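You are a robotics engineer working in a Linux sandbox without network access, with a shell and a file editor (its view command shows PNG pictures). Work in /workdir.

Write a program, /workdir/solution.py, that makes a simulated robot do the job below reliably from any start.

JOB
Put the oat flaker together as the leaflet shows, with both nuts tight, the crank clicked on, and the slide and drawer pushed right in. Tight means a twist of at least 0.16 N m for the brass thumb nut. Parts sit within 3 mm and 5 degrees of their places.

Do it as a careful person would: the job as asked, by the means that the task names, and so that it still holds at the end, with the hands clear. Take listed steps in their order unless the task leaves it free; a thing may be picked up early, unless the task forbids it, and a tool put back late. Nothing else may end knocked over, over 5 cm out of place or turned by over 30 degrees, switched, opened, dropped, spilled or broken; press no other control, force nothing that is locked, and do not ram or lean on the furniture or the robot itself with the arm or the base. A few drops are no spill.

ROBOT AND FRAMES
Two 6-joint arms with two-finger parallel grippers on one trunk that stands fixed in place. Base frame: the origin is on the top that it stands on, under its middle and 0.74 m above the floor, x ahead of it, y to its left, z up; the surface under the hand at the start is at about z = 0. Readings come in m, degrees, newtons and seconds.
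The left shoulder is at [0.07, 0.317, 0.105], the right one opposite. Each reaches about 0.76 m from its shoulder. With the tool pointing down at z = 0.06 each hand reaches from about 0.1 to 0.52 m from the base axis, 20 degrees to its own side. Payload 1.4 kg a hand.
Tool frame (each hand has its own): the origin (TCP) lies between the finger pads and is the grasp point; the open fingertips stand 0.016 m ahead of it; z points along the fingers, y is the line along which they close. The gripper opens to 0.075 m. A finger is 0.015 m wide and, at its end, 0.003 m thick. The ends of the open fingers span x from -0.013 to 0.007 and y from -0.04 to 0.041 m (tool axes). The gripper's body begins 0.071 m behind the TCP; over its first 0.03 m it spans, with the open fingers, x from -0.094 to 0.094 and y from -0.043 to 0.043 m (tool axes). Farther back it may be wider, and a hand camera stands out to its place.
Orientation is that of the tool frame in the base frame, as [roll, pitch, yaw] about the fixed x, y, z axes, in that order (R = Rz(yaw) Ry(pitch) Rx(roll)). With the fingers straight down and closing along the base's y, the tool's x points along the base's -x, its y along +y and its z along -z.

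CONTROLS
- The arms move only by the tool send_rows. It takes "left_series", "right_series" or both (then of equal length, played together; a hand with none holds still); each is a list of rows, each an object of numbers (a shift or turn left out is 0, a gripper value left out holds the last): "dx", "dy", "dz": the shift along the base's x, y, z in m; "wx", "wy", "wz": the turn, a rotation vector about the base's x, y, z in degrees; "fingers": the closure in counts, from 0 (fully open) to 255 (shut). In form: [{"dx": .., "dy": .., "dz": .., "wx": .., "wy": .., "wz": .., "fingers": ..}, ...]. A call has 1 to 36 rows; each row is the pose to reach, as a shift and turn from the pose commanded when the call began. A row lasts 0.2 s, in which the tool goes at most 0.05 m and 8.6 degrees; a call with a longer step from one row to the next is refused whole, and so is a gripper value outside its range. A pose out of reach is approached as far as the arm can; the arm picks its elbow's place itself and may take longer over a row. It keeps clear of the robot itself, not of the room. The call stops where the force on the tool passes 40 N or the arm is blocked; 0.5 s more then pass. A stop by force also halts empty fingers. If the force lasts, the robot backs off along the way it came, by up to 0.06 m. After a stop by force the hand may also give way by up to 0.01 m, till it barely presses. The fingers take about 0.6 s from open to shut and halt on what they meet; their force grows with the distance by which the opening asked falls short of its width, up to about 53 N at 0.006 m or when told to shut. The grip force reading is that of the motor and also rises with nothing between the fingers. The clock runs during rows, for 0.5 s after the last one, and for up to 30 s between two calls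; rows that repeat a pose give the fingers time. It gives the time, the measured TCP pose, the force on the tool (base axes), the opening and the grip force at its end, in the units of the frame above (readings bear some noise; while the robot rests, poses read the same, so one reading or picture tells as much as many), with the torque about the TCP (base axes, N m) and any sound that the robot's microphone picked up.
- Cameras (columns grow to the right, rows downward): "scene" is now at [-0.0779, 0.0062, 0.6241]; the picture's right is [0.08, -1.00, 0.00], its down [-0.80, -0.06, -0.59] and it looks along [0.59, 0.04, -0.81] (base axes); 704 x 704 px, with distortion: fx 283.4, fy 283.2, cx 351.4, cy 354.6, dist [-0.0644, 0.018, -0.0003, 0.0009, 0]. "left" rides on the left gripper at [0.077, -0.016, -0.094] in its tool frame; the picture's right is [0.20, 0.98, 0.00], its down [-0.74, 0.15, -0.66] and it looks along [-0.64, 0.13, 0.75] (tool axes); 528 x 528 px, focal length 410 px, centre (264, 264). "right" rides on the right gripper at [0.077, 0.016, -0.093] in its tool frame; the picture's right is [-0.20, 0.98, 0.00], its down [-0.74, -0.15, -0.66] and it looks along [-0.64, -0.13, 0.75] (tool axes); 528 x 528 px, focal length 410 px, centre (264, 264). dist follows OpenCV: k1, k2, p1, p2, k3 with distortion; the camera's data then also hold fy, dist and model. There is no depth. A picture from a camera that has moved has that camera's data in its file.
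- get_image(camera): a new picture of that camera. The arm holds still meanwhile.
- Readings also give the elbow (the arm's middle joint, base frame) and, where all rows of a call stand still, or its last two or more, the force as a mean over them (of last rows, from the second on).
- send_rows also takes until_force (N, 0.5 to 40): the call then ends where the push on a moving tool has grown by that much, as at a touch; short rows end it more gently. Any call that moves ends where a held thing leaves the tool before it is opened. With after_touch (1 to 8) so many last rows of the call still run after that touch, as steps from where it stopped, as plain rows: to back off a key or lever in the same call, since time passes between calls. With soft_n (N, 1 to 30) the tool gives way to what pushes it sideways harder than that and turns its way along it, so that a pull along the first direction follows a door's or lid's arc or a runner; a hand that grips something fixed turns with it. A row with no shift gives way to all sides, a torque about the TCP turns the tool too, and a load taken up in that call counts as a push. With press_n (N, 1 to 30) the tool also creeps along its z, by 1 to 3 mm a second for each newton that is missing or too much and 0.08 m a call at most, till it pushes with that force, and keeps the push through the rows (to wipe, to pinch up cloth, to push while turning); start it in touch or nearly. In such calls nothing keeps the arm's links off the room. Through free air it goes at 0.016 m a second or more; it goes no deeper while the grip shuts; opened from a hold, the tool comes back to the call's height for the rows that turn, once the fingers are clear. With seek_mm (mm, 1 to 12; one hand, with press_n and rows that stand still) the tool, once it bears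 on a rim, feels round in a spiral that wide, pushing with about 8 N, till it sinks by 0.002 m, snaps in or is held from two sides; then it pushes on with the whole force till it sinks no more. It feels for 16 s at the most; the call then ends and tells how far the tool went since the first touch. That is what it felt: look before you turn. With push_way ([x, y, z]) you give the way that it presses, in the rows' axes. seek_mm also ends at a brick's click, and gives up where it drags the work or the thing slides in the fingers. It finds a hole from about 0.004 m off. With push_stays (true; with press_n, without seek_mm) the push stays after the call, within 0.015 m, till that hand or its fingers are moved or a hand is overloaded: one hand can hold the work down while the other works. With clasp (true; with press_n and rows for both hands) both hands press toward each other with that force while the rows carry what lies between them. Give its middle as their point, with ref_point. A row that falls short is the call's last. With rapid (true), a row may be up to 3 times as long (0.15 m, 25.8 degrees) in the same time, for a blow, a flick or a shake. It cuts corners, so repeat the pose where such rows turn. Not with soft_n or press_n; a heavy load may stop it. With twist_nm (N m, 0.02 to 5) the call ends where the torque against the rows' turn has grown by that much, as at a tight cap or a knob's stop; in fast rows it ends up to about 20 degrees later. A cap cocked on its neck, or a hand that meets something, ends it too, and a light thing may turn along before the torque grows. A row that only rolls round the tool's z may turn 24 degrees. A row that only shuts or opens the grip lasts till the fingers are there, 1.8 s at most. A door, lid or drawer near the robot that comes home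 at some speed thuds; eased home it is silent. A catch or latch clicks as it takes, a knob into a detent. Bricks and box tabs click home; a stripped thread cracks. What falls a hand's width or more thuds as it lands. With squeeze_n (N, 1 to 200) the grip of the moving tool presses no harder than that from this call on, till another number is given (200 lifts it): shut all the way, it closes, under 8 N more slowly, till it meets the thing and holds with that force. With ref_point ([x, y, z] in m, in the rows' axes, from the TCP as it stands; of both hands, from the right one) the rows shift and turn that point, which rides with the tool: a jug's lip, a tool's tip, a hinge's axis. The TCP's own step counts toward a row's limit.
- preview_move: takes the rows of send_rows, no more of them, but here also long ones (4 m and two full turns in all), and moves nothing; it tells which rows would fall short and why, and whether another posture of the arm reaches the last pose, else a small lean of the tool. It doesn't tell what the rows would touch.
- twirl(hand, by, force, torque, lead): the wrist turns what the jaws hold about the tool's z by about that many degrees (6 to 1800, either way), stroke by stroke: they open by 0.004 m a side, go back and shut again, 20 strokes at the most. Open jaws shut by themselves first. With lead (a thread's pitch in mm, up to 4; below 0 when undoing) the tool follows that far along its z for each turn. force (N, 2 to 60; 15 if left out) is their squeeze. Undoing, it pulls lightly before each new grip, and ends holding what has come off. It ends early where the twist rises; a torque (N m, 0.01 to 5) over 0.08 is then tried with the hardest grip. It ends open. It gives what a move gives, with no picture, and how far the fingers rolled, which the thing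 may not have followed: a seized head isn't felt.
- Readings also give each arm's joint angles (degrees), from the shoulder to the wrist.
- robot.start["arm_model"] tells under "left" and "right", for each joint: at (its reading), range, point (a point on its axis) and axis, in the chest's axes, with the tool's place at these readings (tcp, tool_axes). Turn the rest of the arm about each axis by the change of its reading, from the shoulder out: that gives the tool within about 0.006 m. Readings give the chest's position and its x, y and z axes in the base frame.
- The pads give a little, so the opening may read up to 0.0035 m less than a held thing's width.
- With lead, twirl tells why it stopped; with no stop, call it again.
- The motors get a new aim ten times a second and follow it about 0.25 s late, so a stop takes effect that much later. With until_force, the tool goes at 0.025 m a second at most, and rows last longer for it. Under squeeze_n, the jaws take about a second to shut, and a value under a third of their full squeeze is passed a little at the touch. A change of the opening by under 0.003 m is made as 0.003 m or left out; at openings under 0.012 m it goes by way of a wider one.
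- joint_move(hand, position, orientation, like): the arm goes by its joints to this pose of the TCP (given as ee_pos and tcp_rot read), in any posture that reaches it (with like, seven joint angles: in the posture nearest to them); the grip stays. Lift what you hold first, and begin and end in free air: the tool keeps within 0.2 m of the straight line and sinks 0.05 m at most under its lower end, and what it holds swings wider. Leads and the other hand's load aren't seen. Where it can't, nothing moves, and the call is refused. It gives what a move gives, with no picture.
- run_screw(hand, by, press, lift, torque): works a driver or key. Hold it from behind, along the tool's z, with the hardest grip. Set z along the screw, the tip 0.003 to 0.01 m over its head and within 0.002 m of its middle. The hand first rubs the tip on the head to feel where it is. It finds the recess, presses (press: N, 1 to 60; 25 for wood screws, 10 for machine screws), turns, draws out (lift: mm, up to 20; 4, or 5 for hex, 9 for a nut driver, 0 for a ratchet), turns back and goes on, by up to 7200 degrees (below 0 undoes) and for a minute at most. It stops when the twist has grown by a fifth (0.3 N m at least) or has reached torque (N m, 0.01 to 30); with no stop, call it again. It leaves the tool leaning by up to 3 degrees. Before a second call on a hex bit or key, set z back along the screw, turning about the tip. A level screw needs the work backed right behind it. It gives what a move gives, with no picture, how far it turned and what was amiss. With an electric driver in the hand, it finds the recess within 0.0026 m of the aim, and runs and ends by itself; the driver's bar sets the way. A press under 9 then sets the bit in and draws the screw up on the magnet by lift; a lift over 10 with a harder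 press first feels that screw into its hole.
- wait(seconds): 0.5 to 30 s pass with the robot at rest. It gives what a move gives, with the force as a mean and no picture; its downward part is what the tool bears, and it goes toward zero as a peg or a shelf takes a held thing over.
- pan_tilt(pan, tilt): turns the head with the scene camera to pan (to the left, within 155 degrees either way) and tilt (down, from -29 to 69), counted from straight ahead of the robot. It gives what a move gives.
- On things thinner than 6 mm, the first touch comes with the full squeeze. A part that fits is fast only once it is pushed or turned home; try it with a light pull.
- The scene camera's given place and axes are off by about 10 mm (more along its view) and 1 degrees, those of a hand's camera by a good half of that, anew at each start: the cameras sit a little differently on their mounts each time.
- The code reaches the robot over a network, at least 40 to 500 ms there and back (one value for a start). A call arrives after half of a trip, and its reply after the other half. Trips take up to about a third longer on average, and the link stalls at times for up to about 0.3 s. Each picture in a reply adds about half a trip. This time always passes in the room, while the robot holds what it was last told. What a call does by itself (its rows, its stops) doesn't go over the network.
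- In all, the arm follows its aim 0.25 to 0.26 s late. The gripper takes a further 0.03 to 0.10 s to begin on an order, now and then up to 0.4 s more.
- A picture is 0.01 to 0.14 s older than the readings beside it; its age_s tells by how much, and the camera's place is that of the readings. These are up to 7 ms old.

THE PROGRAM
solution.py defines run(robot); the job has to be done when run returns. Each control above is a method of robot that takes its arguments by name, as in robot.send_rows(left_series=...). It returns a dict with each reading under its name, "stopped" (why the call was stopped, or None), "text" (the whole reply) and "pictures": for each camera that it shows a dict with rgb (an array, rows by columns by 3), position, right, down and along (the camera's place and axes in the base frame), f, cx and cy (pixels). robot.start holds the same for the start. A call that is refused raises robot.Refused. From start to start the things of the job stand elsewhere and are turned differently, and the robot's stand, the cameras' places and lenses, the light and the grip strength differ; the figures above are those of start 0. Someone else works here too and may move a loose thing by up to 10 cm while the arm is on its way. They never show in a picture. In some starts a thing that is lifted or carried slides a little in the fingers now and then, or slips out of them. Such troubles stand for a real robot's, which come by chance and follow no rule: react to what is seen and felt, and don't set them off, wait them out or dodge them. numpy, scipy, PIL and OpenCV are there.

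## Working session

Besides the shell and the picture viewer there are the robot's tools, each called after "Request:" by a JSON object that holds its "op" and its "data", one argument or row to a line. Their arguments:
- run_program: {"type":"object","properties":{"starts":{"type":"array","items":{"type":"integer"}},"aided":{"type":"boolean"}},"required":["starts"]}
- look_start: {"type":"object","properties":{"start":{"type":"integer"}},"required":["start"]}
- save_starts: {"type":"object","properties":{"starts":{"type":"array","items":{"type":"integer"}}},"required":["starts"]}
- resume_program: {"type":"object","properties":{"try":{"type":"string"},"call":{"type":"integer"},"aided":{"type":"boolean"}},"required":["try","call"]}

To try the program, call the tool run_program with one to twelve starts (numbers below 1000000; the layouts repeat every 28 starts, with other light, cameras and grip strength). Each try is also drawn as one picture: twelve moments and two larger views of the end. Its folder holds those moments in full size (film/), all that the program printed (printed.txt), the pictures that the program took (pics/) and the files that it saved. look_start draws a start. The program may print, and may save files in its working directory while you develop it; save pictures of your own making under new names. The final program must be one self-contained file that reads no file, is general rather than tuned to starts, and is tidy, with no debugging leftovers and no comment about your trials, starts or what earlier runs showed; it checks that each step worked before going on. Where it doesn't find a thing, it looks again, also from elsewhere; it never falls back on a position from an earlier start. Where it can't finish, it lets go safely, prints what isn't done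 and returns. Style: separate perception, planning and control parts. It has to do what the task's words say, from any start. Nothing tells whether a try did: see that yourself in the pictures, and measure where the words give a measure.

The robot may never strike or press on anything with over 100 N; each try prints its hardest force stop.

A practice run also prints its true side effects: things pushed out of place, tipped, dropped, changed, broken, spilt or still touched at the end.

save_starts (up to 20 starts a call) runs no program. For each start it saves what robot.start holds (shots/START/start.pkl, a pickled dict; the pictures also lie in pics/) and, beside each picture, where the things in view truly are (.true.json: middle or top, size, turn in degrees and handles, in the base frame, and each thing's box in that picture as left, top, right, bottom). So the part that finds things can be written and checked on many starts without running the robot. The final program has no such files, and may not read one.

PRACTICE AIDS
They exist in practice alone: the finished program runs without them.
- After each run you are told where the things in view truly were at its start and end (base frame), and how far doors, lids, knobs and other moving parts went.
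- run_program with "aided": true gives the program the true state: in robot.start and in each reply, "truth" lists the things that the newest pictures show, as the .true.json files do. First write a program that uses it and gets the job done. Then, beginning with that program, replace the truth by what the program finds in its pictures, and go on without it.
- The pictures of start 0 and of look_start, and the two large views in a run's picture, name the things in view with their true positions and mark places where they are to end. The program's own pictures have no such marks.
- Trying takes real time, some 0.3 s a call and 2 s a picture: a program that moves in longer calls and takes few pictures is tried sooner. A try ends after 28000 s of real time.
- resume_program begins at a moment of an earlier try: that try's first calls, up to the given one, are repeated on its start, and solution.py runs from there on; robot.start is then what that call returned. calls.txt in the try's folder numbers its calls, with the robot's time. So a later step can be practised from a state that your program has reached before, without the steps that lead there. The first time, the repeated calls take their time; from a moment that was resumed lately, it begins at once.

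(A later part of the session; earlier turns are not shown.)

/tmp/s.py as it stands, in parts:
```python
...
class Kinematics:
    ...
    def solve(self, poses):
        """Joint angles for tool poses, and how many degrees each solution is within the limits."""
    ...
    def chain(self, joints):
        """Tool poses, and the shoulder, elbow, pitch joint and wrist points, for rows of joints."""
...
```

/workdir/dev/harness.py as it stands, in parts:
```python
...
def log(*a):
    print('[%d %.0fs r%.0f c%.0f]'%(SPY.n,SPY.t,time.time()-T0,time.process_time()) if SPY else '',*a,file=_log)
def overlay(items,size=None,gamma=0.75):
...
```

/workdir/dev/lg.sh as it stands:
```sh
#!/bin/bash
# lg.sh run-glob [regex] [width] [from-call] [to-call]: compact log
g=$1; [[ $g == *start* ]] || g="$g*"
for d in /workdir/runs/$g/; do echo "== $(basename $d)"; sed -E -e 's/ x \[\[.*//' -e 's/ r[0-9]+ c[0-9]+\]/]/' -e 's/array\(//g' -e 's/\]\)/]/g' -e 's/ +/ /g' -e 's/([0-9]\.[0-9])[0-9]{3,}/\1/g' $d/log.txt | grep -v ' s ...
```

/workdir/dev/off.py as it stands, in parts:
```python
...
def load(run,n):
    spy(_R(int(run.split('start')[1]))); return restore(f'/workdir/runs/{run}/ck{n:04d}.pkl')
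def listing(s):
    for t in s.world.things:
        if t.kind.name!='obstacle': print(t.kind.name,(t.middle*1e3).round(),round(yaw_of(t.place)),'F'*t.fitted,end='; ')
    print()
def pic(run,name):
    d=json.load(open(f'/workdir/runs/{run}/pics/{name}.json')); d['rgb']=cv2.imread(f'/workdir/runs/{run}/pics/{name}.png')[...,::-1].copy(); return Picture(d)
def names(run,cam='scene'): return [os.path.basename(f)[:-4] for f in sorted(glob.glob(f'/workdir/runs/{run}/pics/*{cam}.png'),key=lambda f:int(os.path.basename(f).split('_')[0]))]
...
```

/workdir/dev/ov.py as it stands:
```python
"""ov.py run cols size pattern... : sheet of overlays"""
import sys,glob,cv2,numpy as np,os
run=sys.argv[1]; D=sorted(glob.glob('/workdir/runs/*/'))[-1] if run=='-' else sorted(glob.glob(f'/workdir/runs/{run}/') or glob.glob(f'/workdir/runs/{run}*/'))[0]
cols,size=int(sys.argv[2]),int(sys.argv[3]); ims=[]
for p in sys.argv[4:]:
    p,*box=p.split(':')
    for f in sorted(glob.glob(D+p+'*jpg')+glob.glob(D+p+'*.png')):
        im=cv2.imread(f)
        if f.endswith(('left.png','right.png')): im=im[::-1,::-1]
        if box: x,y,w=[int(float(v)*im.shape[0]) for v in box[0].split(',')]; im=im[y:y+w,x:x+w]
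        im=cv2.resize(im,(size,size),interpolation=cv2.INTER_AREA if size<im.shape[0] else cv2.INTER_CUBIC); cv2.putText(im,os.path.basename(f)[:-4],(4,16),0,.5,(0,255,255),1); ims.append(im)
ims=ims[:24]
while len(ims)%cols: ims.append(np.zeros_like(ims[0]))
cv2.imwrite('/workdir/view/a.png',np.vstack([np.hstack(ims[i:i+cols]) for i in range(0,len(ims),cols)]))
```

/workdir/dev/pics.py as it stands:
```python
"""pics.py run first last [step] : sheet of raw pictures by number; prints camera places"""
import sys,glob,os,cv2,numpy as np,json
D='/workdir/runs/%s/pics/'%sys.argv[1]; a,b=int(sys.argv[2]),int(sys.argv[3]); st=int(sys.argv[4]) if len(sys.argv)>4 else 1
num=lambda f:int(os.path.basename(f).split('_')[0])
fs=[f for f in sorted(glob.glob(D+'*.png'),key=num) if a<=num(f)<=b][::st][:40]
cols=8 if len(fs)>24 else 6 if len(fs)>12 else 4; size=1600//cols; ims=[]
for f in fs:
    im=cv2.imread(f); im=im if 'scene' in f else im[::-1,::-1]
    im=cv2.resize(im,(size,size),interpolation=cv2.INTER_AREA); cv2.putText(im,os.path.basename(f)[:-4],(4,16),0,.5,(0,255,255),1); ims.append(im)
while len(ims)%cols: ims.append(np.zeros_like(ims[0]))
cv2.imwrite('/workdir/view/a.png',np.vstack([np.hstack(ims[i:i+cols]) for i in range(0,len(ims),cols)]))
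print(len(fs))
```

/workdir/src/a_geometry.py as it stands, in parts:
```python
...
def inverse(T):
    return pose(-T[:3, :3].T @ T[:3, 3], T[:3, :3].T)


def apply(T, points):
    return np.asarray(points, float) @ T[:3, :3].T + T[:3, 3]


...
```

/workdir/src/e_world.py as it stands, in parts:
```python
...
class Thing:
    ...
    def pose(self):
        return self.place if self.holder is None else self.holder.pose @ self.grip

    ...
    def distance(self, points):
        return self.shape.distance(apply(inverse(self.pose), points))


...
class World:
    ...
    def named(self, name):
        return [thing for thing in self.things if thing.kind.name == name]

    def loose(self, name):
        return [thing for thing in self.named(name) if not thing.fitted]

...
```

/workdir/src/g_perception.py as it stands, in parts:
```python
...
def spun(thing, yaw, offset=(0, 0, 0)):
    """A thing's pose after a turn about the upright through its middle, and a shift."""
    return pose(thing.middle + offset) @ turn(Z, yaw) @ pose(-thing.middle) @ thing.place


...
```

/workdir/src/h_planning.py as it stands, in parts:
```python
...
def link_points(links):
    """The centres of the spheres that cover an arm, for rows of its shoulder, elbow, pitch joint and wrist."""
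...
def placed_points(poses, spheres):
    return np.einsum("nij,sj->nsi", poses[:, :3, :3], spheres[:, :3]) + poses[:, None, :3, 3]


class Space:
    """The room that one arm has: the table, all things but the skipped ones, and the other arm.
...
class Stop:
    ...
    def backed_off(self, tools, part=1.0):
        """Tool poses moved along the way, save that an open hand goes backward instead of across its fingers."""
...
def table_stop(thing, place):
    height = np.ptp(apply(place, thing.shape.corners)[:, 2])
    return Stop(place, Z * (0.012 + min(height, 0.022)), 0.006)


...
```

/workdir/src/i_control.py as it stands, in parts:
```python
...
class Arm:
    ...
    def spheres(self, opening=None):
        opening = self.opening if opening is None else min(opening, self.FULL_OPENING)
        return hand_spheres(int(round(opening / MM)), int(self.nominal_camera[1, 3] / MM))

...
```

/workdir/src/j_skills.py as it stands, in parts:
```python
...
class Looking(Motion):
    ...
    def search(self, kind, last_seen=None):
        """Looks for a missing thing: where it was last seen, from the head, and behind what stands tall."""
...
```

View /workdir/view/a.png

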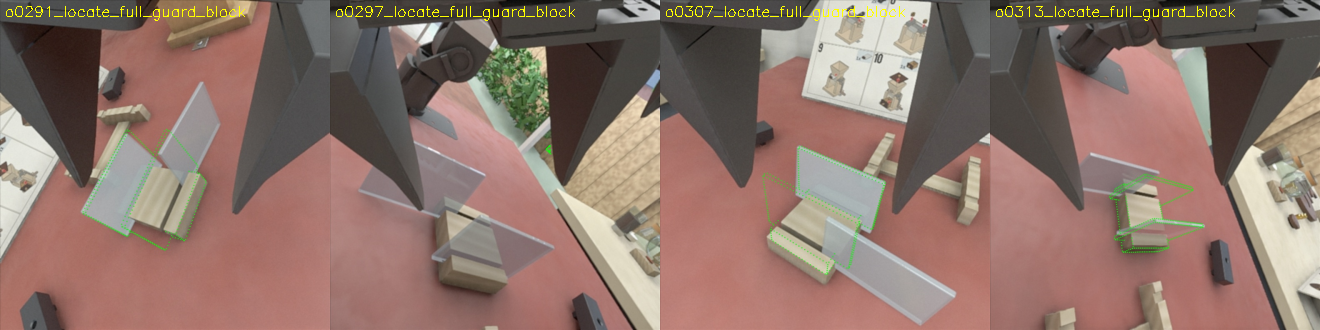

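```bash
cd /workdir; N=40 dev/lg.sh 057_start75 . 210 140 204; python3 dev/ov.py 057_start75 4 330 o015 o016 o017 o018 o019
```

```text
== 057_start75
[140 192s] preview 12 left (row 12: the arm would meet the robot's body; short by 0.023 m and 0.0 degrees; no clear posture rea
[141 192s] preview 12 left (row 12: the arm would meet the robot's body; short by 0.023 m and 0.0 degrees; no clear posture rea
[142 192s] moves bush [153.89 385.82 10.55] [('left', 176, [ 0.13, -0.32, -0.94], [140., -80.]), ('right', 68, [ 0.17, -0. , -0.98], [334.6, -49.4])]
[143 192s] preview 31 left (row 31: the arm would meet the robot's body; short by 0.027 m and 0.0 degrees; no clear posture rea
[144 192s] preview 31 left (row 31: the arm would meet the robot's body; short by 0.027 m and 0.0 degrees; no clear posture rea
[145 192s] moves bush [153.89 385.82 10.55] [('left', 184, [-0.34, 0. , -0.94], [140., -80.]), ('right', 68, [ 0.17, -0. , -0.98], [334.6, -49.4])]
[146 192s] preview 35 left (row 35: the arm would meet the robot's body; short by 0.031 m and 0.0 degrees; another posture of t
[147 192s] preview 35 left (row 35: the arm would meet the robot's body; short by 0.031 m and 0.0 degrees; another posture of t
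[148 192s] moves bush [153.89 385.82 10.55] [('left', 185, [-0.13, -0.32, -0.94], [140., -80.]), ('right', 68, [ 0.17, -0. , -0.98], [334.6, -49.4])]
[149 192s] preview 14 left (row 11: the arm would meet the robot's body; short by 0.002 m and 3.0 degrees; no clear posture rea
[150 192s] preview 14 left (row 11: the arm would meet the robot's body; short by 0.002 m and 3.0 degrees; no clear posture rea
[151 192s] moves bush [153.89 385.82 10.55] [('left', 173, [ 0.45, -0.45, -0.77], [260., 500.]), ('left', 62, [ 0.5 , 0. , -0.87], [334.6, -49.4])]
[152 192s] preview 15 left (row 15: the arm would meet the robot's body; short by 0.032 m and 0.0 degrees; no clear posture rea
[153 192s] preview 15 left (row 15: the arm would meet the robot's body; short by 0.032 m and 0.0 degrees; no clear posture rea
[154 192s] moves bush [153.89 385.82 10.55] [('left', 188, [-0.25, -0.59, -0.77], [160., 20.]), ('right', 77, [ 0.17, -0. , -0.98], [334.6, -49.4])]
[158 211s] fit before grasp bush 0.72/247
[160 214s] TROUBLE front right bush the hand cannot get at the bush
[163 220s] fit locate bush bush 0.68/306
[163 220s] moves bush [154.04 381.9 10.53] [('left', 188, [-0.25, -0.59, -0.77], [160., 20.]), ('right', 77, [ 0.17, -0. , -0.98], [334.6, -49.4])]
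[166 228s] fit before grasp bush 0.70/251
[168 231s] closed 20.8 19.0 [-1.05 -0.29 1.14 0.38 -0.4 0.06] [-0.5 0.2 5.4]
[170 233s] fit sight bush 0.72/203
[179 248s] fit locate bush bush 0.74/283
[179 248s] moves bush [161.71 20.4 10.55] [('right', 77, [ 0.17, -0. , -0.98], [334.6, -49.4])]
[184 259s] fit before grasp bush 0.15/240
[184 259s] TROUBLE front right bush the bush is no longer where it lay
[189 273s] fit locate bush bush 0.35/216
[194 285s] fit locate bush bush 0.03/188
[194 285s] TROUBLE front right bush the bush is not where it lay
[202 300s] found bush 1.36 [226.04 7.33 10.55]
```

View /workdir/view/a.png

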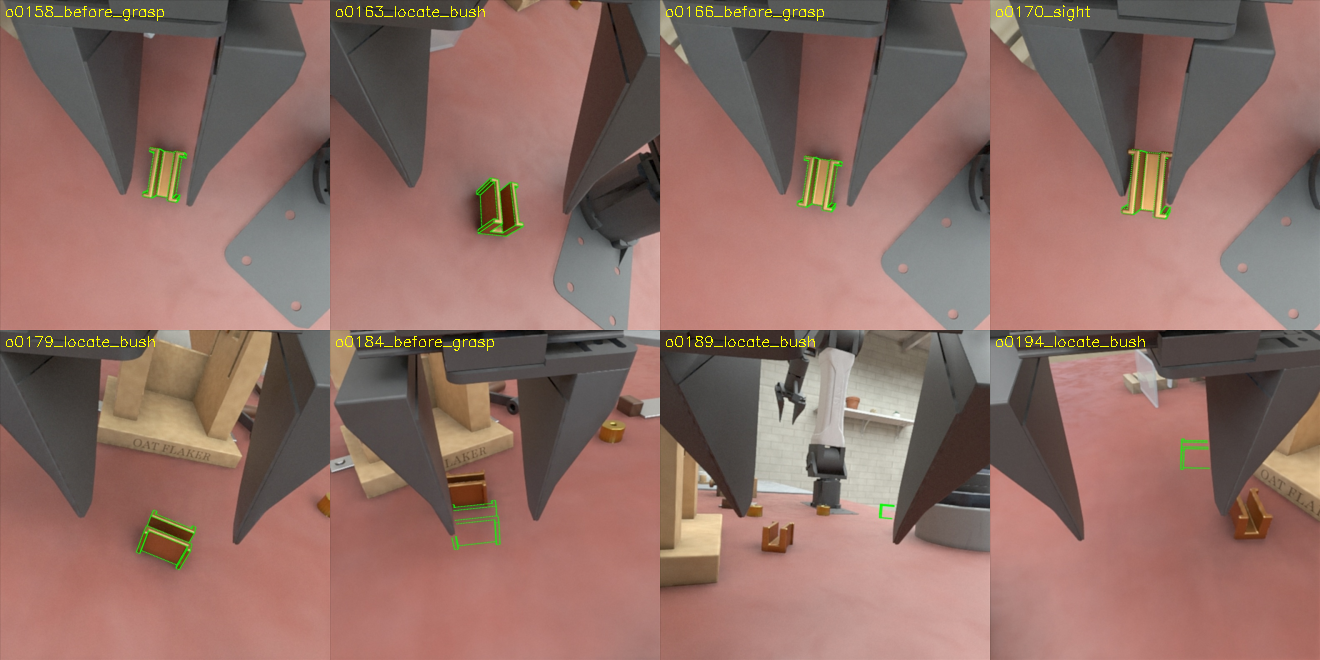

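```bash
cd /workdir; grep CHECKPOINT runs/057_start75/log.txt | head -4; cat > /tmp/t.py <<'EOF'
exec(open('/workdir/dev/off.py').read())
run='057_start75'
n=[int(l[1:].split()[0]) for l in open(f'/workdir/runs/{run}/log.txt') if 'CHECKPOINT' in l][3]
s=load(run,n); listing(s); w=s.world; a=s.left; B=w.named('full guard block')[0]
for nm in names(run,'left'):
    k=int(nm.split('_')[0])
    if 125<k<175:
        p=pic(run,nm); T=p.pose@inverse(a.nominal_camera); q=a.nominal.solve(T)[0]
        sp=Space(w,a,[t for t in w.things if t is not B],alone=True); Tt,links=a.kin.chain(q); S=a.spheres(.031)
        dh=B.distance(placed_points(Tt,S)[0])-S[:,3]; dl=B.distance(link_points(links)[0])-LINK_RADII
        print(nm,q[0].round(),(Tt[0,:3,3]*1e3).round(),'hand %.0f'%(dh.min()*1e3),(S[dh.argmin()]*1e3).round(),'links %.0f'%(dl.min()*1e3),dl.argmin())
EOF
python3 /tmp/t.py; python3 dev/pics.py 057_start75 125 182 2>&1 | tail -3
```

```text
[57 87s r96 c13] CHECKPOINT calibrated
[81 118s r126 c14] CHECKPOINT back left bush
[105 156s r161 c17] CHECKPOINT back right bush
[129 185s r193 c19] CHECKPOINT front left bush
full guard block [288. 364.  32.] 1 ; slide [ 249. -282.    9.] -111 ; nut [ 108. -188.    8.] 0 ; clamp [391. 496.  12.] 157 ; drawer [ 252. -496.   28.] 176 ; frame [342.   2.  79.] 0 ; lid [ 555. -282.   19.] 85 ; nut [ 229. -170.    8.] 1 ; bush [334.  53. 119.] 0 F; hopper [ 562. -113.   56.] -53 ; bush [366. -49. 119.] 0 F; bush [154. 387.  11.] 33 ; bush [366.  53. 119.] 0 F; leaflet [669. 305. 132.] 0 ; clamp [498. 150.  12.] 106 ; full roller rest [439. 275.  19.] 0 ; bowl [ 672. -539.   37.] -3 ; crank [ 396. -147.   10.] 88 ; 
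134_left [-10. -18. 133.  58.  85. -39.] [236. 256.  64.] hand 37 [-32.  22. -22.   6.] links 139 12
137_left [-14. -17. 136.  54.  74. -63.] [254. 264.  49.] hand 25 [-32.  22. -22.   6.] links 129 12
141_left [-15. -17. 135.  55.  73. -65.] [254. 262.  52.] hand 29 [-32.  22. -22.   6.] links 133 12
145_left [-50.   3.  96.  55.  64. -42.] [328.  54. 166.] hand 263 [ 6. 17. 14.  2.] links 179 0
147_left [-50.   3.  99.  52.  64. -42.] [329.  54. 153.] hand 260 [ 6. 17. 14.  2.] links 179 0
154_left [-43.  14.  81.  70.  79. -40.] [331.  55. 156.] hand 259 [ 6. 17. 14.  2.] links 170 0
158_left [ 36.  10. 119.  82.  82. -54.] [183. 381.  61.] hand 25 [-20. -27. -48.  12.] links 82 14
8
```

View /workdir/view/a.png

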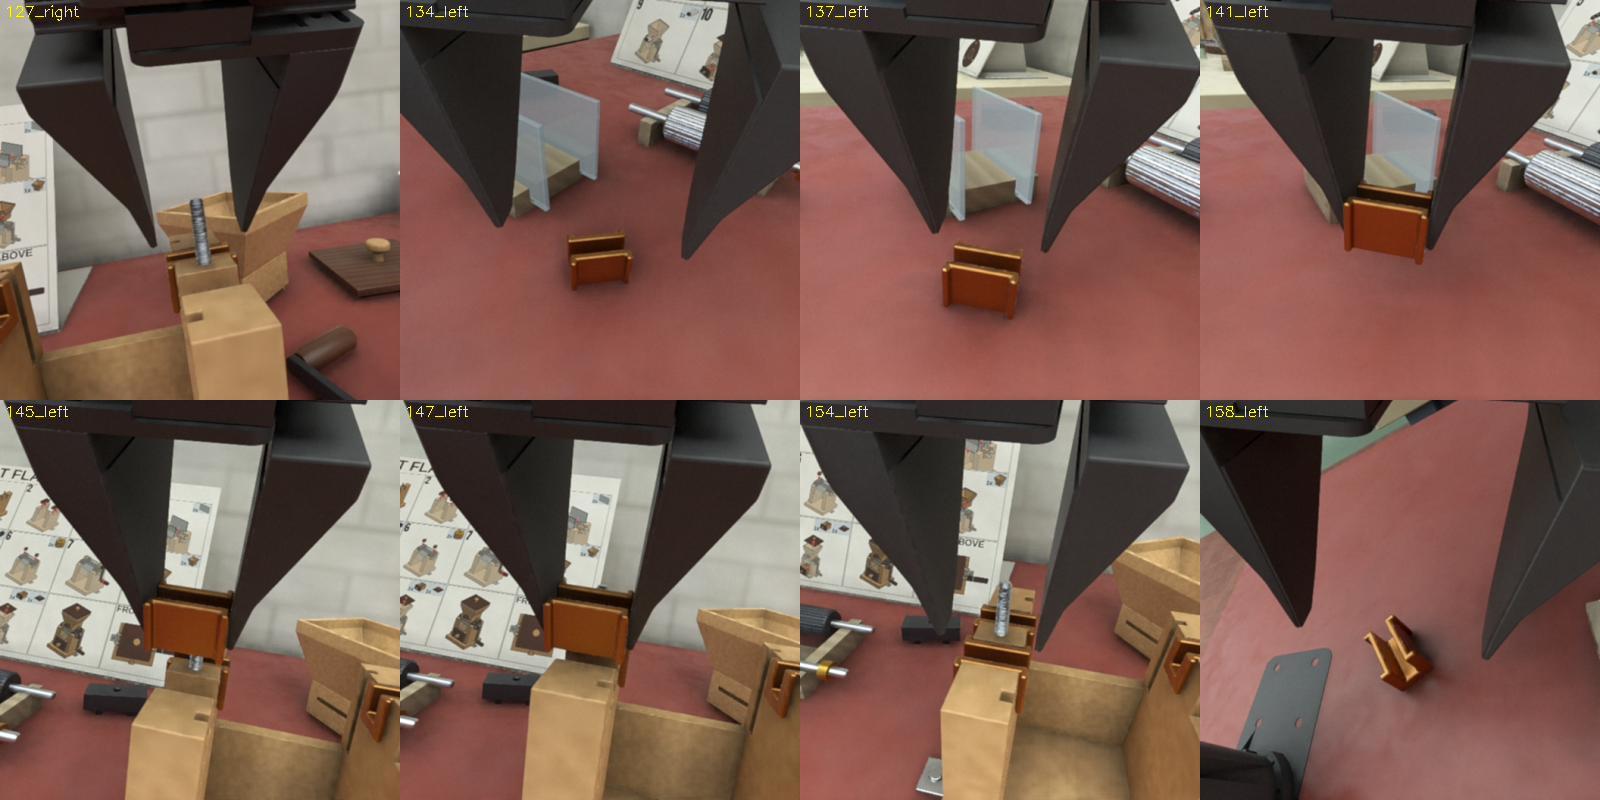

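```bash
cd /workdir; sed -i 's/125<k<175/157<k<225/' /tmp/t.py; python3 /tmp/t.py | tail -n +2; python3 dev/pics.py 057_start75 159 232 2>&1 | tail -3
```

```text
158_left [ 36.  10. 119.  82.  82. -54.] [183. 381.  61.] hand 25 [-20. -27. -48.  12.] links 82 14
185_left [-10.  -0. 141.  71.  64.  39.] [156. 382.  56.] hand 9 [-80.  26. -82.  20.] links 49 14
191_left [ 23.   4. 123.  83.  88.  97.] [181. 406.  58.] hand 19 [-50.  27. -48.  12.] links 65 14
194_left [-12.  -0. 141.  72.  65.  38.] [157. 376.  56.] hand 14 [-80.  26. -82.  20.] links 56 14
199_left [-11.   1. 141.  71.  64.  39.] [161. 379.  55.] hand 9 [-80.  26. -82.  20.] links 52 14
209_left [-63.  -9. 128.  43.  95. -47.] [142.  42.  62.] hand 245 [-45.  26. -82.  20.] links 186 0
220_left [-24.  -4. 129.  58. 138.  99.] [233. 125.  57.] hand 52 [  87.  -15. -105.   20.] links 140 12
8
```

View /workdir/view/a.png

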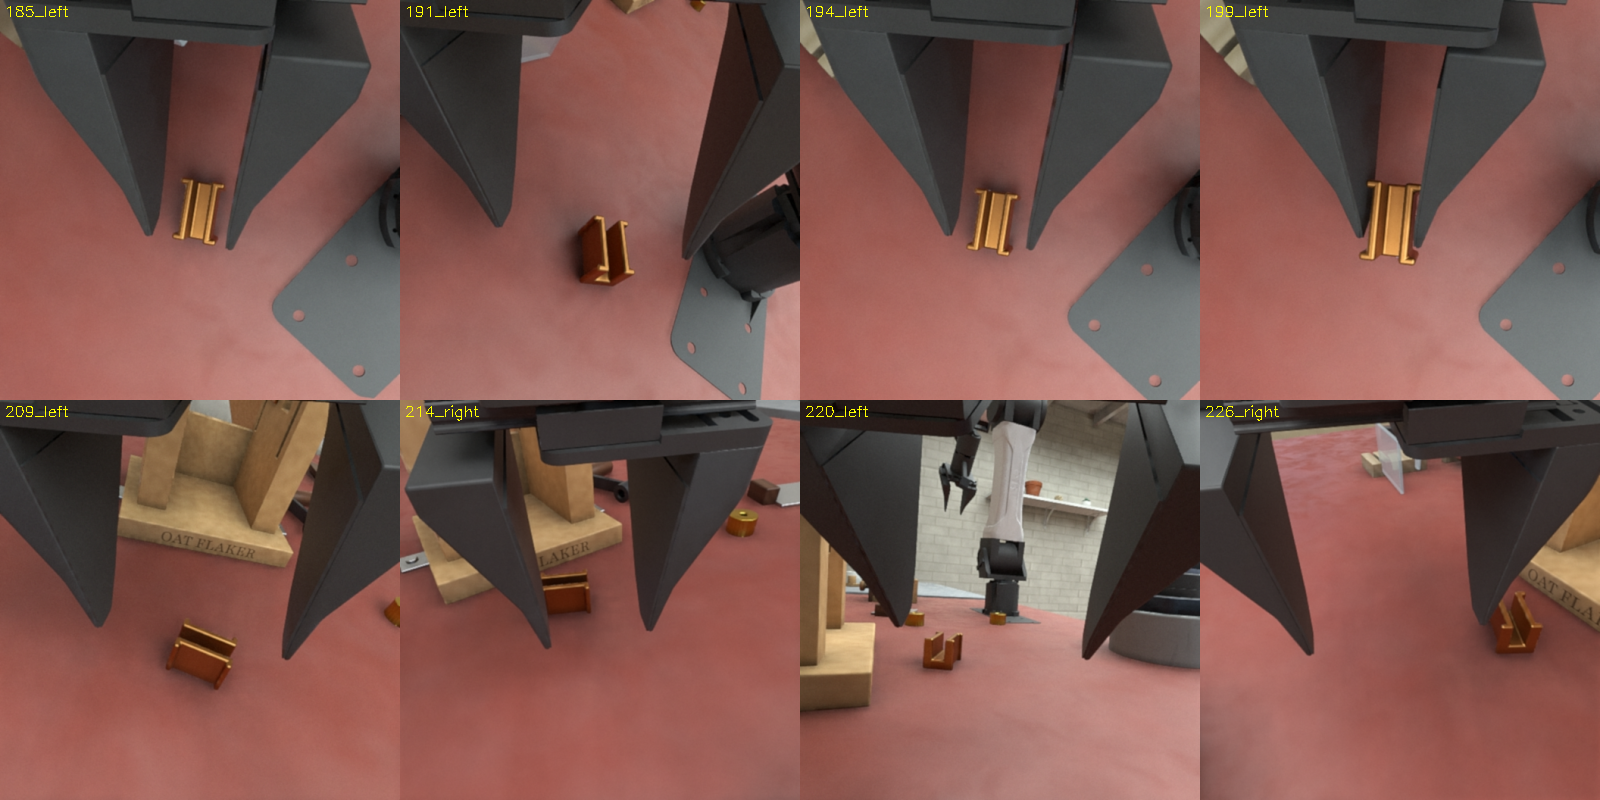

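```bash
cd /workdir; sed -n '/^FINGER_OUTLINE/,$p' src/c_parts.py; cat >> /tmp/t.py <<'EOF'
th=[t for t in w.loose('bush')][0]; src=table_stop(th,th.place)
best=None
for yaw in (0,180):
  for g in (188,):
    tool=spun(th,yaw)@th.kind.grasps[g]; print(tool[:3,2],tool[:3,0])
    for part in (0,.3,.6,1):
        T=src.backed_off(tool,part); S=a.spheres(.031); dh=B.distance(apply(T,S[:,:3]))-S[:,3]; print(part,round(dh.min()*1e3,1),(S[dh.argmin()]*1e3).round(),end='|')
    print()
EOF
python3 /tmp/t.py | tail -4; sed -n '/def distance/,/def hides/p' src/b_shapes.py
```

```text
FINGER_OUTLINE = np.array([(-57.9, 2.86, -43.8), (-16.65, 0.05, 1.85), (-4.2, 0.05, 15.6), (6.1, 0.05, 15.65),
                           (6.85, 2.7, 16), (7, 7.55, -11.6), (7.1, 22.9, -48.8)])


@functools.lru_cache(maxsize=None)
def hand_shape(opening_mm):
    """The fingers and the gripper's body in the tool frame; they only hide other things."""
    knee = [(-28, 1, -11.6), (-28, 7.5, -11.6), (7, 0.5, -11.6), FINGER_OUTLINE[5]]
    blade = [*FINGER_OUTLINE[1:5], (-4.2, 2.7, 15.6), *knee]
    root = [(7.2, 30, -68), (7.2, 2.5, -68), (-85, 3, -68), (-85, 26, -68), *knee]
    solids = [Solid((np.array(points) + [0, opening_mm / 2, 0]) * [1, side, 1], 0)
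              for points in (blade, root) for side in BOTH]
    return Shape(solids + [block((-97, 8), (-48, 48), (-92, -66), 0), rod(2, (-44, 0), 32, (-92, -180), 0, 8)])


def outline_shape(opening_mm):
    """The outline of the fingers as the hand's own camera sees it."""
    lines = [(FINGER_OUTLINE + [0, opening_mm / 2, 0]) * [1, side, 1] for side in BOTH]
    return Shape([block((-94, 8), (-48, 48), (-110, -100), 0)], lines, 0.001)


FINGER_SECTIONS = [(14.2, -5.4, 3), (11, -8.4, 3.3), (7, -12, 4), (2, -16.5, 5), (-4, -22, 6), (-12, -29, 8),
                   (-22, -38, 12), (-34, -49, 17), (-48, -62, 23), (-60, -97, 25)]
BODY_SPHERES = [(x, y, -82, 20) for x in (-80, -45, -10) for y in (-26, 0, 26)] + [
    (-44, 0, -112, 34), (-44, 0, -150, 38), (10, 0, -112, 14), (35, 0, -110, 14), (60, 0, -108, 14)]


@functools.lru_cache(maxsize=None)
def hand_spheres(opening_mm, camera_y_mm):
    """Rows of x, y, z, radius that cover the hand, in the tool frame."""
    rows = BODY_SPHERES + [(87, camera_y_mm, -105, 20)]
    for z, far, thickness in FINGER_SECTIONS:
        radius = thickness / 2
        for x in np.linspace(far + radius, 7 - radius, int((7 - far - thickness) / max(4, 1.6 * radius)) + 2):
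            rows += [(x, side * (opening_mm / 2 + radius), z, radius) for side in BOTH]
    return np.array(rows) * MM
[-0.35  0.54 -0.77] [-0.41  0.65  0.64]
0 10.2 [-80.  26. -82.  20.]|0.3 10.2 [-80.  26. -82.  20.]|0.6 10.2 [-80.  26. -82.  20.]|1 10.2 [-80.  26. -82.  20.]|
[ 0.35 -0.54 -0.77] [ 0.41 -0.65  0.64]
0 75.9 [  6. -17.  14.   2.]|0.3 76.2 [  6. -17.  14.   2.]|0.6 77.7 [  6. -17.  14.   2.]|1 81.5 [  6. -17.  14.   2.]|
    def distance(self, points):
        """Like depth, but close to the true distance off edges and corners too."""
        heights = np.maximum.reduceat(points @ self.planes[:, :3].T + self.planes[:, 3], self.first_plane, axis=1)
        beyond = np.maximum(np.maximum(self.boxes[:, 0] - points[:, None], points[:, None] - self.boxes[:, 1]), 0)
        return np.where(heights > 0, np.maximum(heights, np.sqrt((beyond * beyond).sum(2))), heights).min(1)

    def spheres(self):
        """Rows of x, y, z, radius that stand for the shape when it is carried."""
        points = np.vstack([self.corners, self.points])
        cells = np.round(points / np.clip(self.radius / 5, 0.008, 0.018))
        points = points[np.unique(cells, axis=0, return_index=True)[1]]
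        return np.c_[points, np.zeros(len(points))]

    def _on_crease(self, points, tangents, n1, n2):
        """Drops the edge points that are buried, or that lie on a flat joint of two solids."""
        if len(points) == 0:
            return np.zeros(0, bool)
        across = np.cross(tangents, n1)
        angles = (np.arange(24) + 0.37) * np.pi / 12
        filled = sum(self.depth(points + 5e-5 * (np.cos(a) * n1 + np.sin(a) * across)) < 0 for a in angles)
        shallow = (n1 * n2).sum(1) > 0.92
        return (filled < 24) & ((filled != 12) | shallow) | (np.abs(n1).sum(1) == 0)

    def hides(self, eye, points, grow=0.0):
```

```bash
cd /workdir; cat > /tmp/t.py <<'EOF'
exec(open('/workdir/dev/off.py').read())
run='057_start75'
s=load(run,129); w=s.world; a=s.left; B=w.named('full guard block')[0]; ims=[]
for nm in ('158_left','185_left','191_left','194_left'):
    p=pic(run,nm); a.read_pose=p.pose@inverse(a.nominal_camera); a.correction[:]=0; p.pose=a.pose@a.camera
    ims.append(cv2.resize(overlay([(p,t.shape,inverse(p.pose)@t.place,()) for t in (B,w.loose('bush')[0],w.named('full roller rest')[0])],None,.6),(420,420)))
cv2.imwrite('/workdir/view/a.png',np.hstack(ims)[...,::-1])
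EOF
python3 /tmp/t.py; sed -n 183,210p runs/057_start75/calls.txt | cut -c1-150
```

```text
183 258.8 s send_rows
184 258.9 s get_image
185 260.4 s preview_move
186 266.2 s send_rows
187 266.3 s preview_move
188 272.8 s send_rows
189 272.9 s get_image
190 273.3 s preview_move
191 279.7 s send_rows
192 280.2 s preview_move
193 285.4 s send_rows
194 285.5 s get_image
195 285.9 s preview_move
196 288.1 s send_rows
197 289.0 s joint_move
198 290.0 s preview_move
199 298.1 s send_rows
200 299.1 s send_rows
201 300.2 s pan_tilt
202 300.3 s get_image
203 302.2 s preview_move
204 309.4 s send_rows
205 309.5 s get_image
206 312.0 s preview_move
207 318.0 s send_rows
208 318.5 s preview_move
209 325.7 s send_rows
210 325.8 s get_image
```

View /workdir/view/a.png

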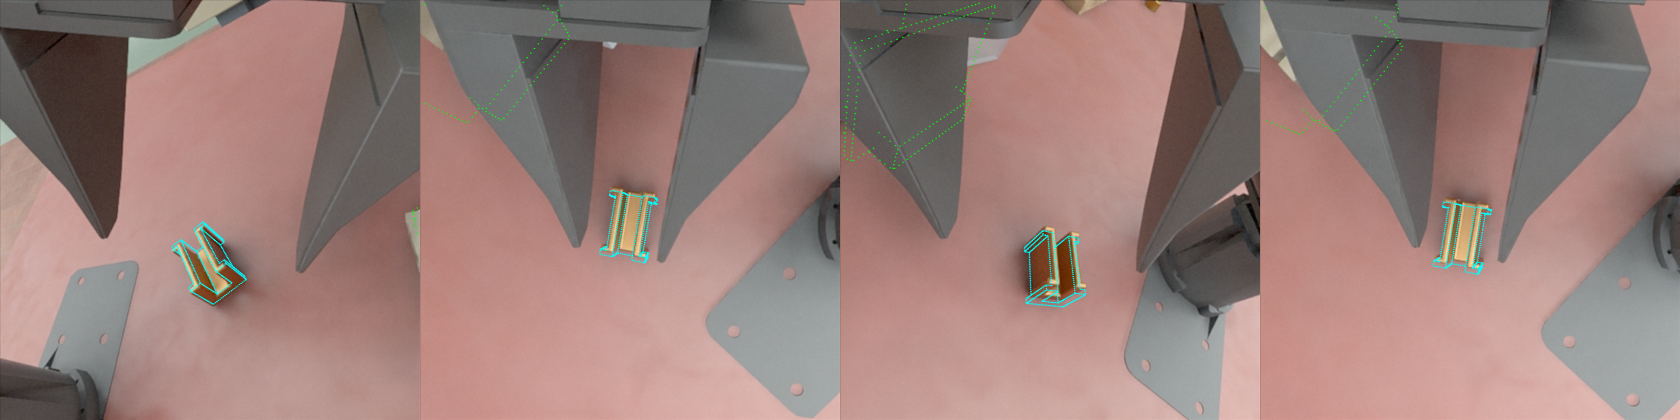

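```bash
cd /workdir; N=12 dev/lg.sh 057_start74 . 260 434 452; N=70 dev/lg.sh 057_start74 'moves|TROUBLE|entered|sunk|pushed|error|CHECK|inspect|closed|no path|align' 170 720 982 | cut -c1-190
```

```text
== 057_start74
[439 711s] fit locate nut nut 0.77/140
[439 711s] moves nut [230.03 -99.33 8. ] [('right', 242, [ 0.3 , 0.16, -0.94], [348.73, -57.22])]
[441 716s] call send_rows {} stopped: stopped in row 14 (right hand): the force on the tool passed its limit at 43 N (the readings are from after the stop); the commanded pose is now the measured one | stops so far: 2, the hardest at 43 N / stopped in row 14 (
[441 716s] TROUBLE left nut an arm was stopped: stopped in row 14 (right hand): the force on the tool passed its limit at 43 N (the readings are from after the stop); the commanded pose is now the measured one
[446 726s] fit locate nut nut 0.80/141
[446 726s] moves nut [231.1 -99.98 8. ] [('right', 268, [ 0.3 , 0.16, -0.94], [348.73, -57.22])]
[449 732s] fit before grasp nut 0.79/137
[451 736s] closed 22.4 23.8 [ 0.31 -0.93 -0.7 0.12 0.25 0.02] [0.2 0.8 2.2]
== 057_start74
[720 1337s] fit inspect crank 0.77/234 frame 0.82/155
[720 1337s] error crank [-1.34 0.44 1.23 0.74 1.48 0.25]
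[720 1337s] CHECKPOINT crank
[729 1356s] moves hopper [ 591.08 -274.3 56.09] [('right', 0, [ 0.33, 0.8 , -0.5 ], [360., 300.]), ('left', 58, [-0.02, -0.77, -0.64], [ 347.51, -108.5 ])]
[736 1374s] closed 6.1 5.9 [ 2.72 0.93 0.75 -0.16 0.39 0.43] [-0.9 -0.4 2.5]
[749 1399s] moves hopper [356.7 301.69 56.1 ] [('left', 20, [ 0.87, -0.02, -0.5 ], [ 347.51, -108.5 ])]
[754 1406s] closed 8.4 5.9 [ 1.2 2.1 0.24 -0.22 0.15 0.29] [-1.8 1.1 1.6]
[761 1412s] fit inspect hopper 0.25/102 frame 0.00/0
[765 1417s] fit inspect hopper 0.46/173 frame 0.79/95
[765 1417s] error hopper [-1.09 -1.6 -0.98 -1.94 1.47 0.08]
[765 1417s] CHECKPOINT hopper
[770 1426s] moves slide [ 261.9 -383.47 8.61] [('right', 13, [ 0., 0., -1.], [ 297.83, -422.17]), ('right', 6, [ 0.48, -0.04, -0.88], [ 264.98, -107.53])]
[775 1432s] closed 29.3 28.8 [ 0.63 0.58 0.25 -0.01 0.61 0.06] [-0.1 -1.4 2.7]
[786 1445s] moves slide [ 320.82 -405. 8.6 ] [('right', 6, [ 0.48, -0.04, -0.88], [ 264.98, -107.53])]
[791 1454s] closed 29.3 28.8 [-0.92 -1.54 -0.43 0.04 -0.08 -0.3 ] [-0.3 -1.5 1.2]
[798 1470s] fit align hopper 0.25/572
[805 1478s] entered 0 short 0.4 [-0.42 0.63 1.12 -0.17 -0.06 -0.13] [-1.5 -2.3 -2.5]
[806 1480s] sunk 1.5 short -1.7 [ 1.69 1.02 0.5 0.02 0.12 -0.01] [-2.7 -0.9 -2.5]
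[811 1484s] fit inspect slide 0.57/297 hopper 0.23/748
[811 1484s] error slide [-29.5 4.4 3.59 2.62 -1.21 -0.25]
[817 1496s] fit align hopper 0.24/504 slide 0.06/137
[819 1502s] pushed 3 None [ 3.39 -4.43 -1.84 -0.08 -0.19 -1.48] [-0.9 0.2 0.4]
[824 1510s] fit align hopper 0.30/831
[824 1510s] fit inspect slide 0.50/156 hopper 0.30/816
[824 1510s] error slide [-15.84 1.1 0.99 0.76 -0.01 -0.53]
[829 1524s] fit align hopper 0.28/776
[829 1524s] fit inspect slide 0.50/145 hopper 0.28/786
[829 1524s] error slide [-8.43 -0.21 1.06 1.45 0.24 0.5 ]
[834 1538s] fit align hopper 0.16/479 slide 0.09/128
[836 1542s] pushed 7 None [ 6.37 -5.2 9.04 1.61 -2.26 -3.06] [-1.3 0.7 1.4]
[842 1551s] fit align hopper 0.33/554
[842 1551s] fit inspect slide 0.53/153 hopper 0.38/532
[842 1551s] error slide [-15.42 -0.51 -1.82 1.57 -0.94 0.59]
[847 1564s] fit align hopper 0.26/580
[847 1564s] fit inspect slide 0.39/156 hopper 0.26/555
[852 1578s] fit align hopper 0.20/488 slide 0.15/133
[854 1582s] pushed 12 None [ 12.18 -10.61 15.19 2.21 -3.82 -5.43] [-1.7 0.5 0.6]
[859 1590s] fit align hopper 0.33/603
[859 1590s] fit inspect slide 0.51/152 hopper 0.41/540
[859 1590s] error slide [-12.5 -1.01 -3.13 1.44 -1.77 0.38]
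[866 1605s] fit align hopper 0.27/576
[866 1605s] fit inspect slide 0.40/168 hopper 0.26/560
[871 1618s] fit align hopper 0.21/506 slide 0.18/129
[873 1622s] pushed 12 None [ 10.95 -11.64 15.28 2.2 -3.87 -5.27] [-1.3 0.5 0.8]
[878 1631s] fit align hopper 0.34/576
[878 1631s] fit inspect slide 0.52/151 hopper 0.35/560
[878 1631s] error slide [-9.06 2.67 -1.41 0.28 -1.15 -1.49]
[883 1644s] fit align hopper 0.23/567
[883 1644s] fit inspect slide 0.39/169 hopper 0.24/559
[883 1644s] TROUBLE slide the slide does not go right in
[889 1656s] fit align hopper 0.43/642
[889 1656s] fit inspect slide 0.44/122 hopper 0.38/455
[894 1668s] fit align hopper 0.20/421
[894 1668s] fit inspect slide 0.47/159 hopper 0.21/434
[894 1668s] error slide [-23.02 0.77 -1.64 -1.27 -2.26 -0.47]
[899 1682s] fit align hopper 0.24/458 slide 0.07/123
[901 1687s] pushed 3 None [ 1.69 -4.39 -3.2 -0.62 0.17 -1.39] [-0.3 -1.3 -0.6]
[906 1696s] fit align hopper 0.37/611
[906 1696s] fit inspect slide 0.46/145 hopper 0.39/617
[906 1696s] error slide [-2.73 -2.12 2.1 0.22 1.25 1.78]
[912 1710s] fit align hopper 0.27/757
[912 1710s] fit inspect slide 0.50/145 hopper 0.27/776
[912 1710s] error slide [-7.11 0.74 0.99 0.4 0.59 -0.48]
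[917 1726s] fit align hopper 0.21/504 slide 0.15/126
[919 1730s] pushed 7 None [ 7.19 -6.37 9.19 1.35 -2.32 -2.9 ] [-1. 0. 1.]
[924 1738s] fit align hopper 0.32/560
[924 1738s] fit inspect slide 0.50/153 hopper 0.32/545
[924 1738s] error slide [-19.07 -1.01 2.63 0.58 1.3 1.21]
[930 1752s] fit align hopper 0.30/753
[930 1752s] fit inspect slide 0.54/156 hopper 0.29/748
```

```bash
cd /workdir; N=30 dev/lg.sh 057_start74 . 220 729 765 | cut -c1-200; python3 dev/ov.py 057_start74 5 300 o074 o075 o076 o0798 o0811
```

```text
== 057_start74
[729 1356s] fit locate hopper hopper 0.76/1125
[729 1356s] slot 1 0.0
[729 1356s] moves hopper [ 591.08 -274.3 56.09] [('right', 0, [ 0.33, 0.8 , -0.5 ], [360., 300.]), ('left', 58, [-0.02, -0.77, -0.64], [ 347.51, -108.5 ])]
[734 1370s] fit before grasp hopper 0.62/410
[736 1374s] closed 6.1 5.9 [ 2.72 0.93 0.75 -0.16 0.39 0.43] [-0.9 -0.4 2.5]
[738 1375s] fit sight hopper 0.70/280
[749 1399s] fit locate hopper hopper 0.81/1065
[749 1399s] slot 1 None
[749 1399s] slot -1 0.4
[749 1399s] moves hopper [356.7 301.69 56.1 ] [('left', 20, [ 0.87, -0.02, -0.5 ], [ 347.51, -108.5 ])]
[752 1402s] fit before grasp hopper 0.76/229
[754 1406s] closed 8.4 5.9 [ 1.2 2.1 0.24 -0.22 0.15 0.29] [-1.8 1.1 1.6]
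[756 1407s] fit sight hopper 0.72/122
[758 1410s] call send_rows {} stopped: stopped in row 5 (left hand): the held thing left the tool; the commanded pose is now the measured one | stops so far: 2, the hardest at 43 N / stopped in row 5 
[761 1412s] fit inspect hopper 0.25/102 frame 0.00/0
[765 1417s] fit inspect hopper 0.46/173 frame 0.79/95
[765 1417s] error hopper [-1.09 -1.6 -0.98 -1.94 1.47 0.08]
[765 1417s] CHECKPOINT hopper
```

View /workdir/view/a.png

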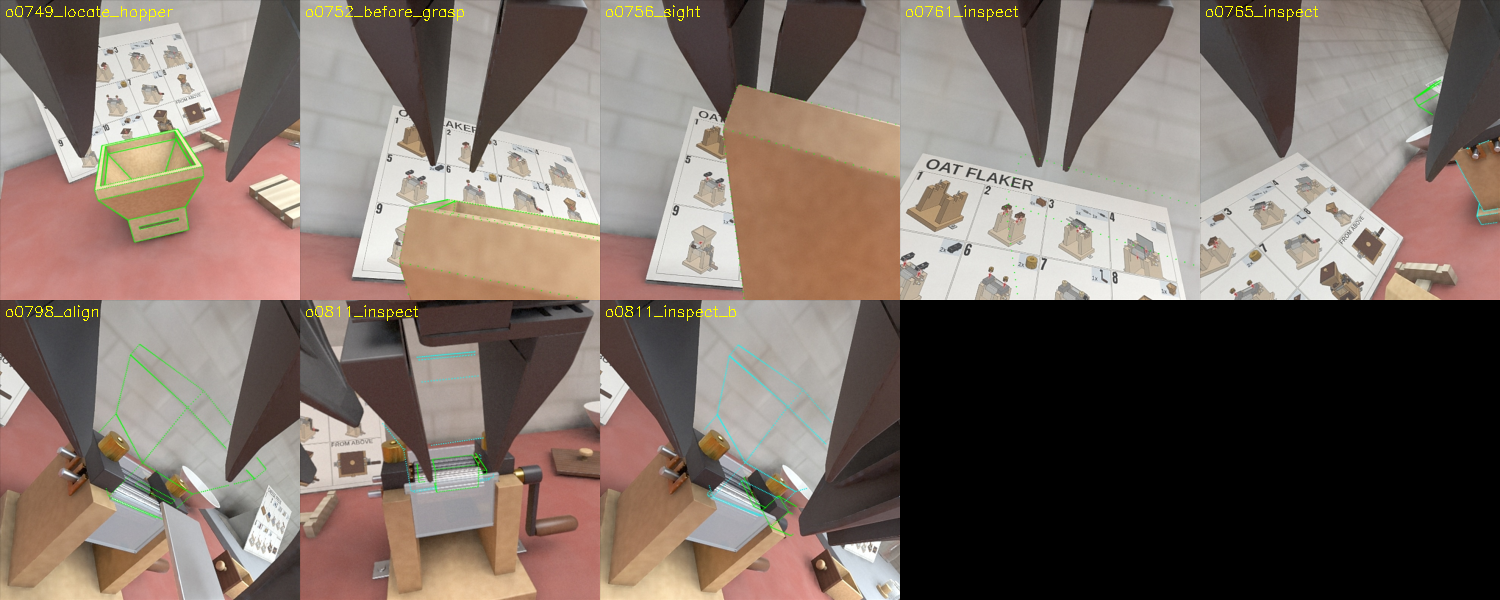

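```bash
cd /workdir; sed -n '/^def hopper_shape/,/^def crank_shape/p' src/c_parts.py | head -50; head -14 src/c_parts.py | tail -9; python3 - <<'EOF'
import glob,re
rows=[]
for f in sorted(glob.glob('/workdir/runs/0[45]*/log.txt')):
    L=open(f).read().split('\n'); cur=None
    for i,l in enumerate(L):
        m=re.search(r"moves (\w+).*?\[\('(\w+)', (\d+)",l)
        if m: cur=(m.group(1),m.group(2),int(m.group(3)))
        if ' closed ' in l and cur and cur[0]=='hopper':
            w=float(l.split('closed')[1].split()[0]); nxt=[]
            for k in L[i+1:]:
                if ' moves ' in k or 'CHECK' in k: break
                nxt.append(k)
            t=' '.join(nxt); rows.append((cur[2]%26,round(w,1),cur[1][0],t.count('entered'),'SLIP'*('left the tool' in t),f.split('/')[3][1:].replace('_start',':')))
import collections
D=collections.defaultdict(list)
for r in rows: D[r[0]].append(r)
for k in sorted(D): print(k,'lean',-60+10*(k//2),' '.join('%.1f%s%s%s'%(r[1],r[2],r[3] or '',r[4]) for r in D[k]))
EOF
```

```text
def hopper_shape():
    solids = [block((31.8 * end, 35.2 * end), (-36, 36), (-6, 0), 0.5) for end in BOTH]
    sections = ((HOPPER_FRONT, 37.8, 40), (31.9, 20.8, 40), (60.2, 60.2, 92.7), (54.3, 54.3, 92.7))
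    for side in BOTH:
        wall = (54.3 * side, 60.2 * side)
        solids += [block(wall, (-60.2, 60.2), (92.7, HOPPER_TOP)), block((-54.3, 54.3), wall, (92.7, HOPPER_TOP)),
                   block((31.9 * side, HOPPER_FRONT * side), (-37.8, 37.8), (0, 40)),
                   block((-31.9, 31.9), (20.8 * side, 37.8 * side), (0, 40)),
                   Solid([(x * side, y * end, z) for x, y, z in sections for end in BOTH]),
                   Solid([(x * end, y * side, z) for x, y, z in sections for end in BOTH])]
    slot = [(-HOPPER_FRONT, 26.4 * side, MOUTH[level]) for side, level in ((1, 0), (-1, 0), (-1, 1), (1, 1), (1, 0))]
    return Shape(solids, [slot])


def slide_shape():
    return Shape([block((0, 78.2), (-25.5, 25.5), (0, 3.4)), block((-15.5, 0), (-14.45, 14.45), (0, 17.2))], spacing=0.0012)


def drawer_shape():
    solids = [block((0, 90.2), (-38.2, 38.2), (0, 3.5)), block((-7.85, 0), (-45.9, 45.9), (0, 56.5))]
    solids += [block((0, 90.2), (38.2 * side, 33.5 * side), (3.5, 51.2)) for side in BOTH]
    solids += [block(xs, (-33.5, 33.5), (3.5, 51.2)) for xs in ((0, 3.7), (85.5, 90.2))]
    return Shape(solids + [rod(0, (0, 29.8), 5.5, (-7.85, -18.7), 0.5, 18), knob(0, (0, 29.8), 11, -18.7, -30.1)])


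def lid_shape():
    return Shape([block((-61.2, 61.2), (-61.2, 61.2), (0, 7.8)), block((-53.2, 53.2), (-53.2, 53.2), (-6, 0), 0.3),
                  rod(2, (0, 0), 6.1, (7.8, 25.5), 0.5, 18), knob(2, (0, 0), 12.9, 25.5, 32.7)])


def rest_shape():
    bars = [block((-47, 47), (side * 46, side * 58), (0, 24), 0.5) for side in BOTH]
    return Shape(bars + [block((-12, 12), (-46, 46), (0, 4.2), 0.3)])


def leaflet_shape():
    board = [(x + thickness, y, z) for x, z in ((0, 0), (137, 264)) for y in (-211, 211) for thickness in (0, 2)]
    return Shape([Solid(board), block((2, 190), (-211, 211), (0, 3), 0)], spacing=0.006)


FRAME, BUSH, CLAMP, CRANK = frame_shape(), bush_shape(), clamp_shape(), crank_shape()
HOPPER, SLIDE, DRAWER, LID, REST = hopper_shape(), slide_shape(), drawer_shape(), lid_shape(), rest_shape()
SHORT_ROLLER = roller_shape(80)
LONG_ROLLER = roller_shape(92, rod(1, (0, 0), 8, (-80, -72), 1.5))
LEAFLET, BOWL = leaflet_shape(), Shape([lathed(2, (0, 0), [(0, 35), (35, 72), (74, 95)])], spacing=0.004)
GUARD = Shape([block((-1.9, 1.9), (-43.5, 43.5), (0, 60))], spacing=0.0015, clear=True)
GUARD_BLOCK = Shape([block((-38, 38), (-30, 30), (0, 17.7))])
NUT = Shape([rod(2, (0, 0), 11.9, (0, 16))], [circle(2, (0, 0), 4.1, z) for z in (0, 16)], 0.001)

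FINGER_OUTLINE = np.array([(-57.9, 2.86, -43.8), (-16.65, 0.05, 1.85), (-4.2, 0.05, 15.6), (6.1, 0.05, 15.65),
CHEEK_TOP, STUD_TOP, STUD_Y, SLOT_X, GROOVE_X = 130.5, 157.6, 51.3, 15.55, 38.15
SLOT_FLOOR, GROOVE_FLOOR, BASE_TOP, CHEEK_IN, CHEEK_OUT, CHEEK_END = 107.9, 78.8, 17.8, 39.35, 63.15, 50.0
HOPPER_TOP, HOPPER_FRONT, MOUTH = 106.2, 42.0, (20.1, 25.0)


def circle(axis, middle, radius, level):
    corners = ring(axis, middle, radius, level)
    return np.vstack([corners, corners[:1]])

0 lean -60 6.5r2 7.5r2 6.2l24 6.1r
3 lean -50 7.3r 7.4r
6 lean -30 6.6r
10 lean -10 6.5r
13 lean 0 8.1r
14 lean 10 5.8r1
15 lean 10 6.8r1 6.1r1 6.8l 5.4r1 6.5r1 6.3r1
16 lean 20 7.8r 6.0r1
19 lean 30 7.1r3 5.7r1 5.8r1
20 lean 40 6.5r9 8.4lSLIP
21 lean 40 6.2l3 7.7l1
22 lean 50 6.5l1 7.0l1
25 lean 60 6.4r1 5.9r1 8.1r1
```

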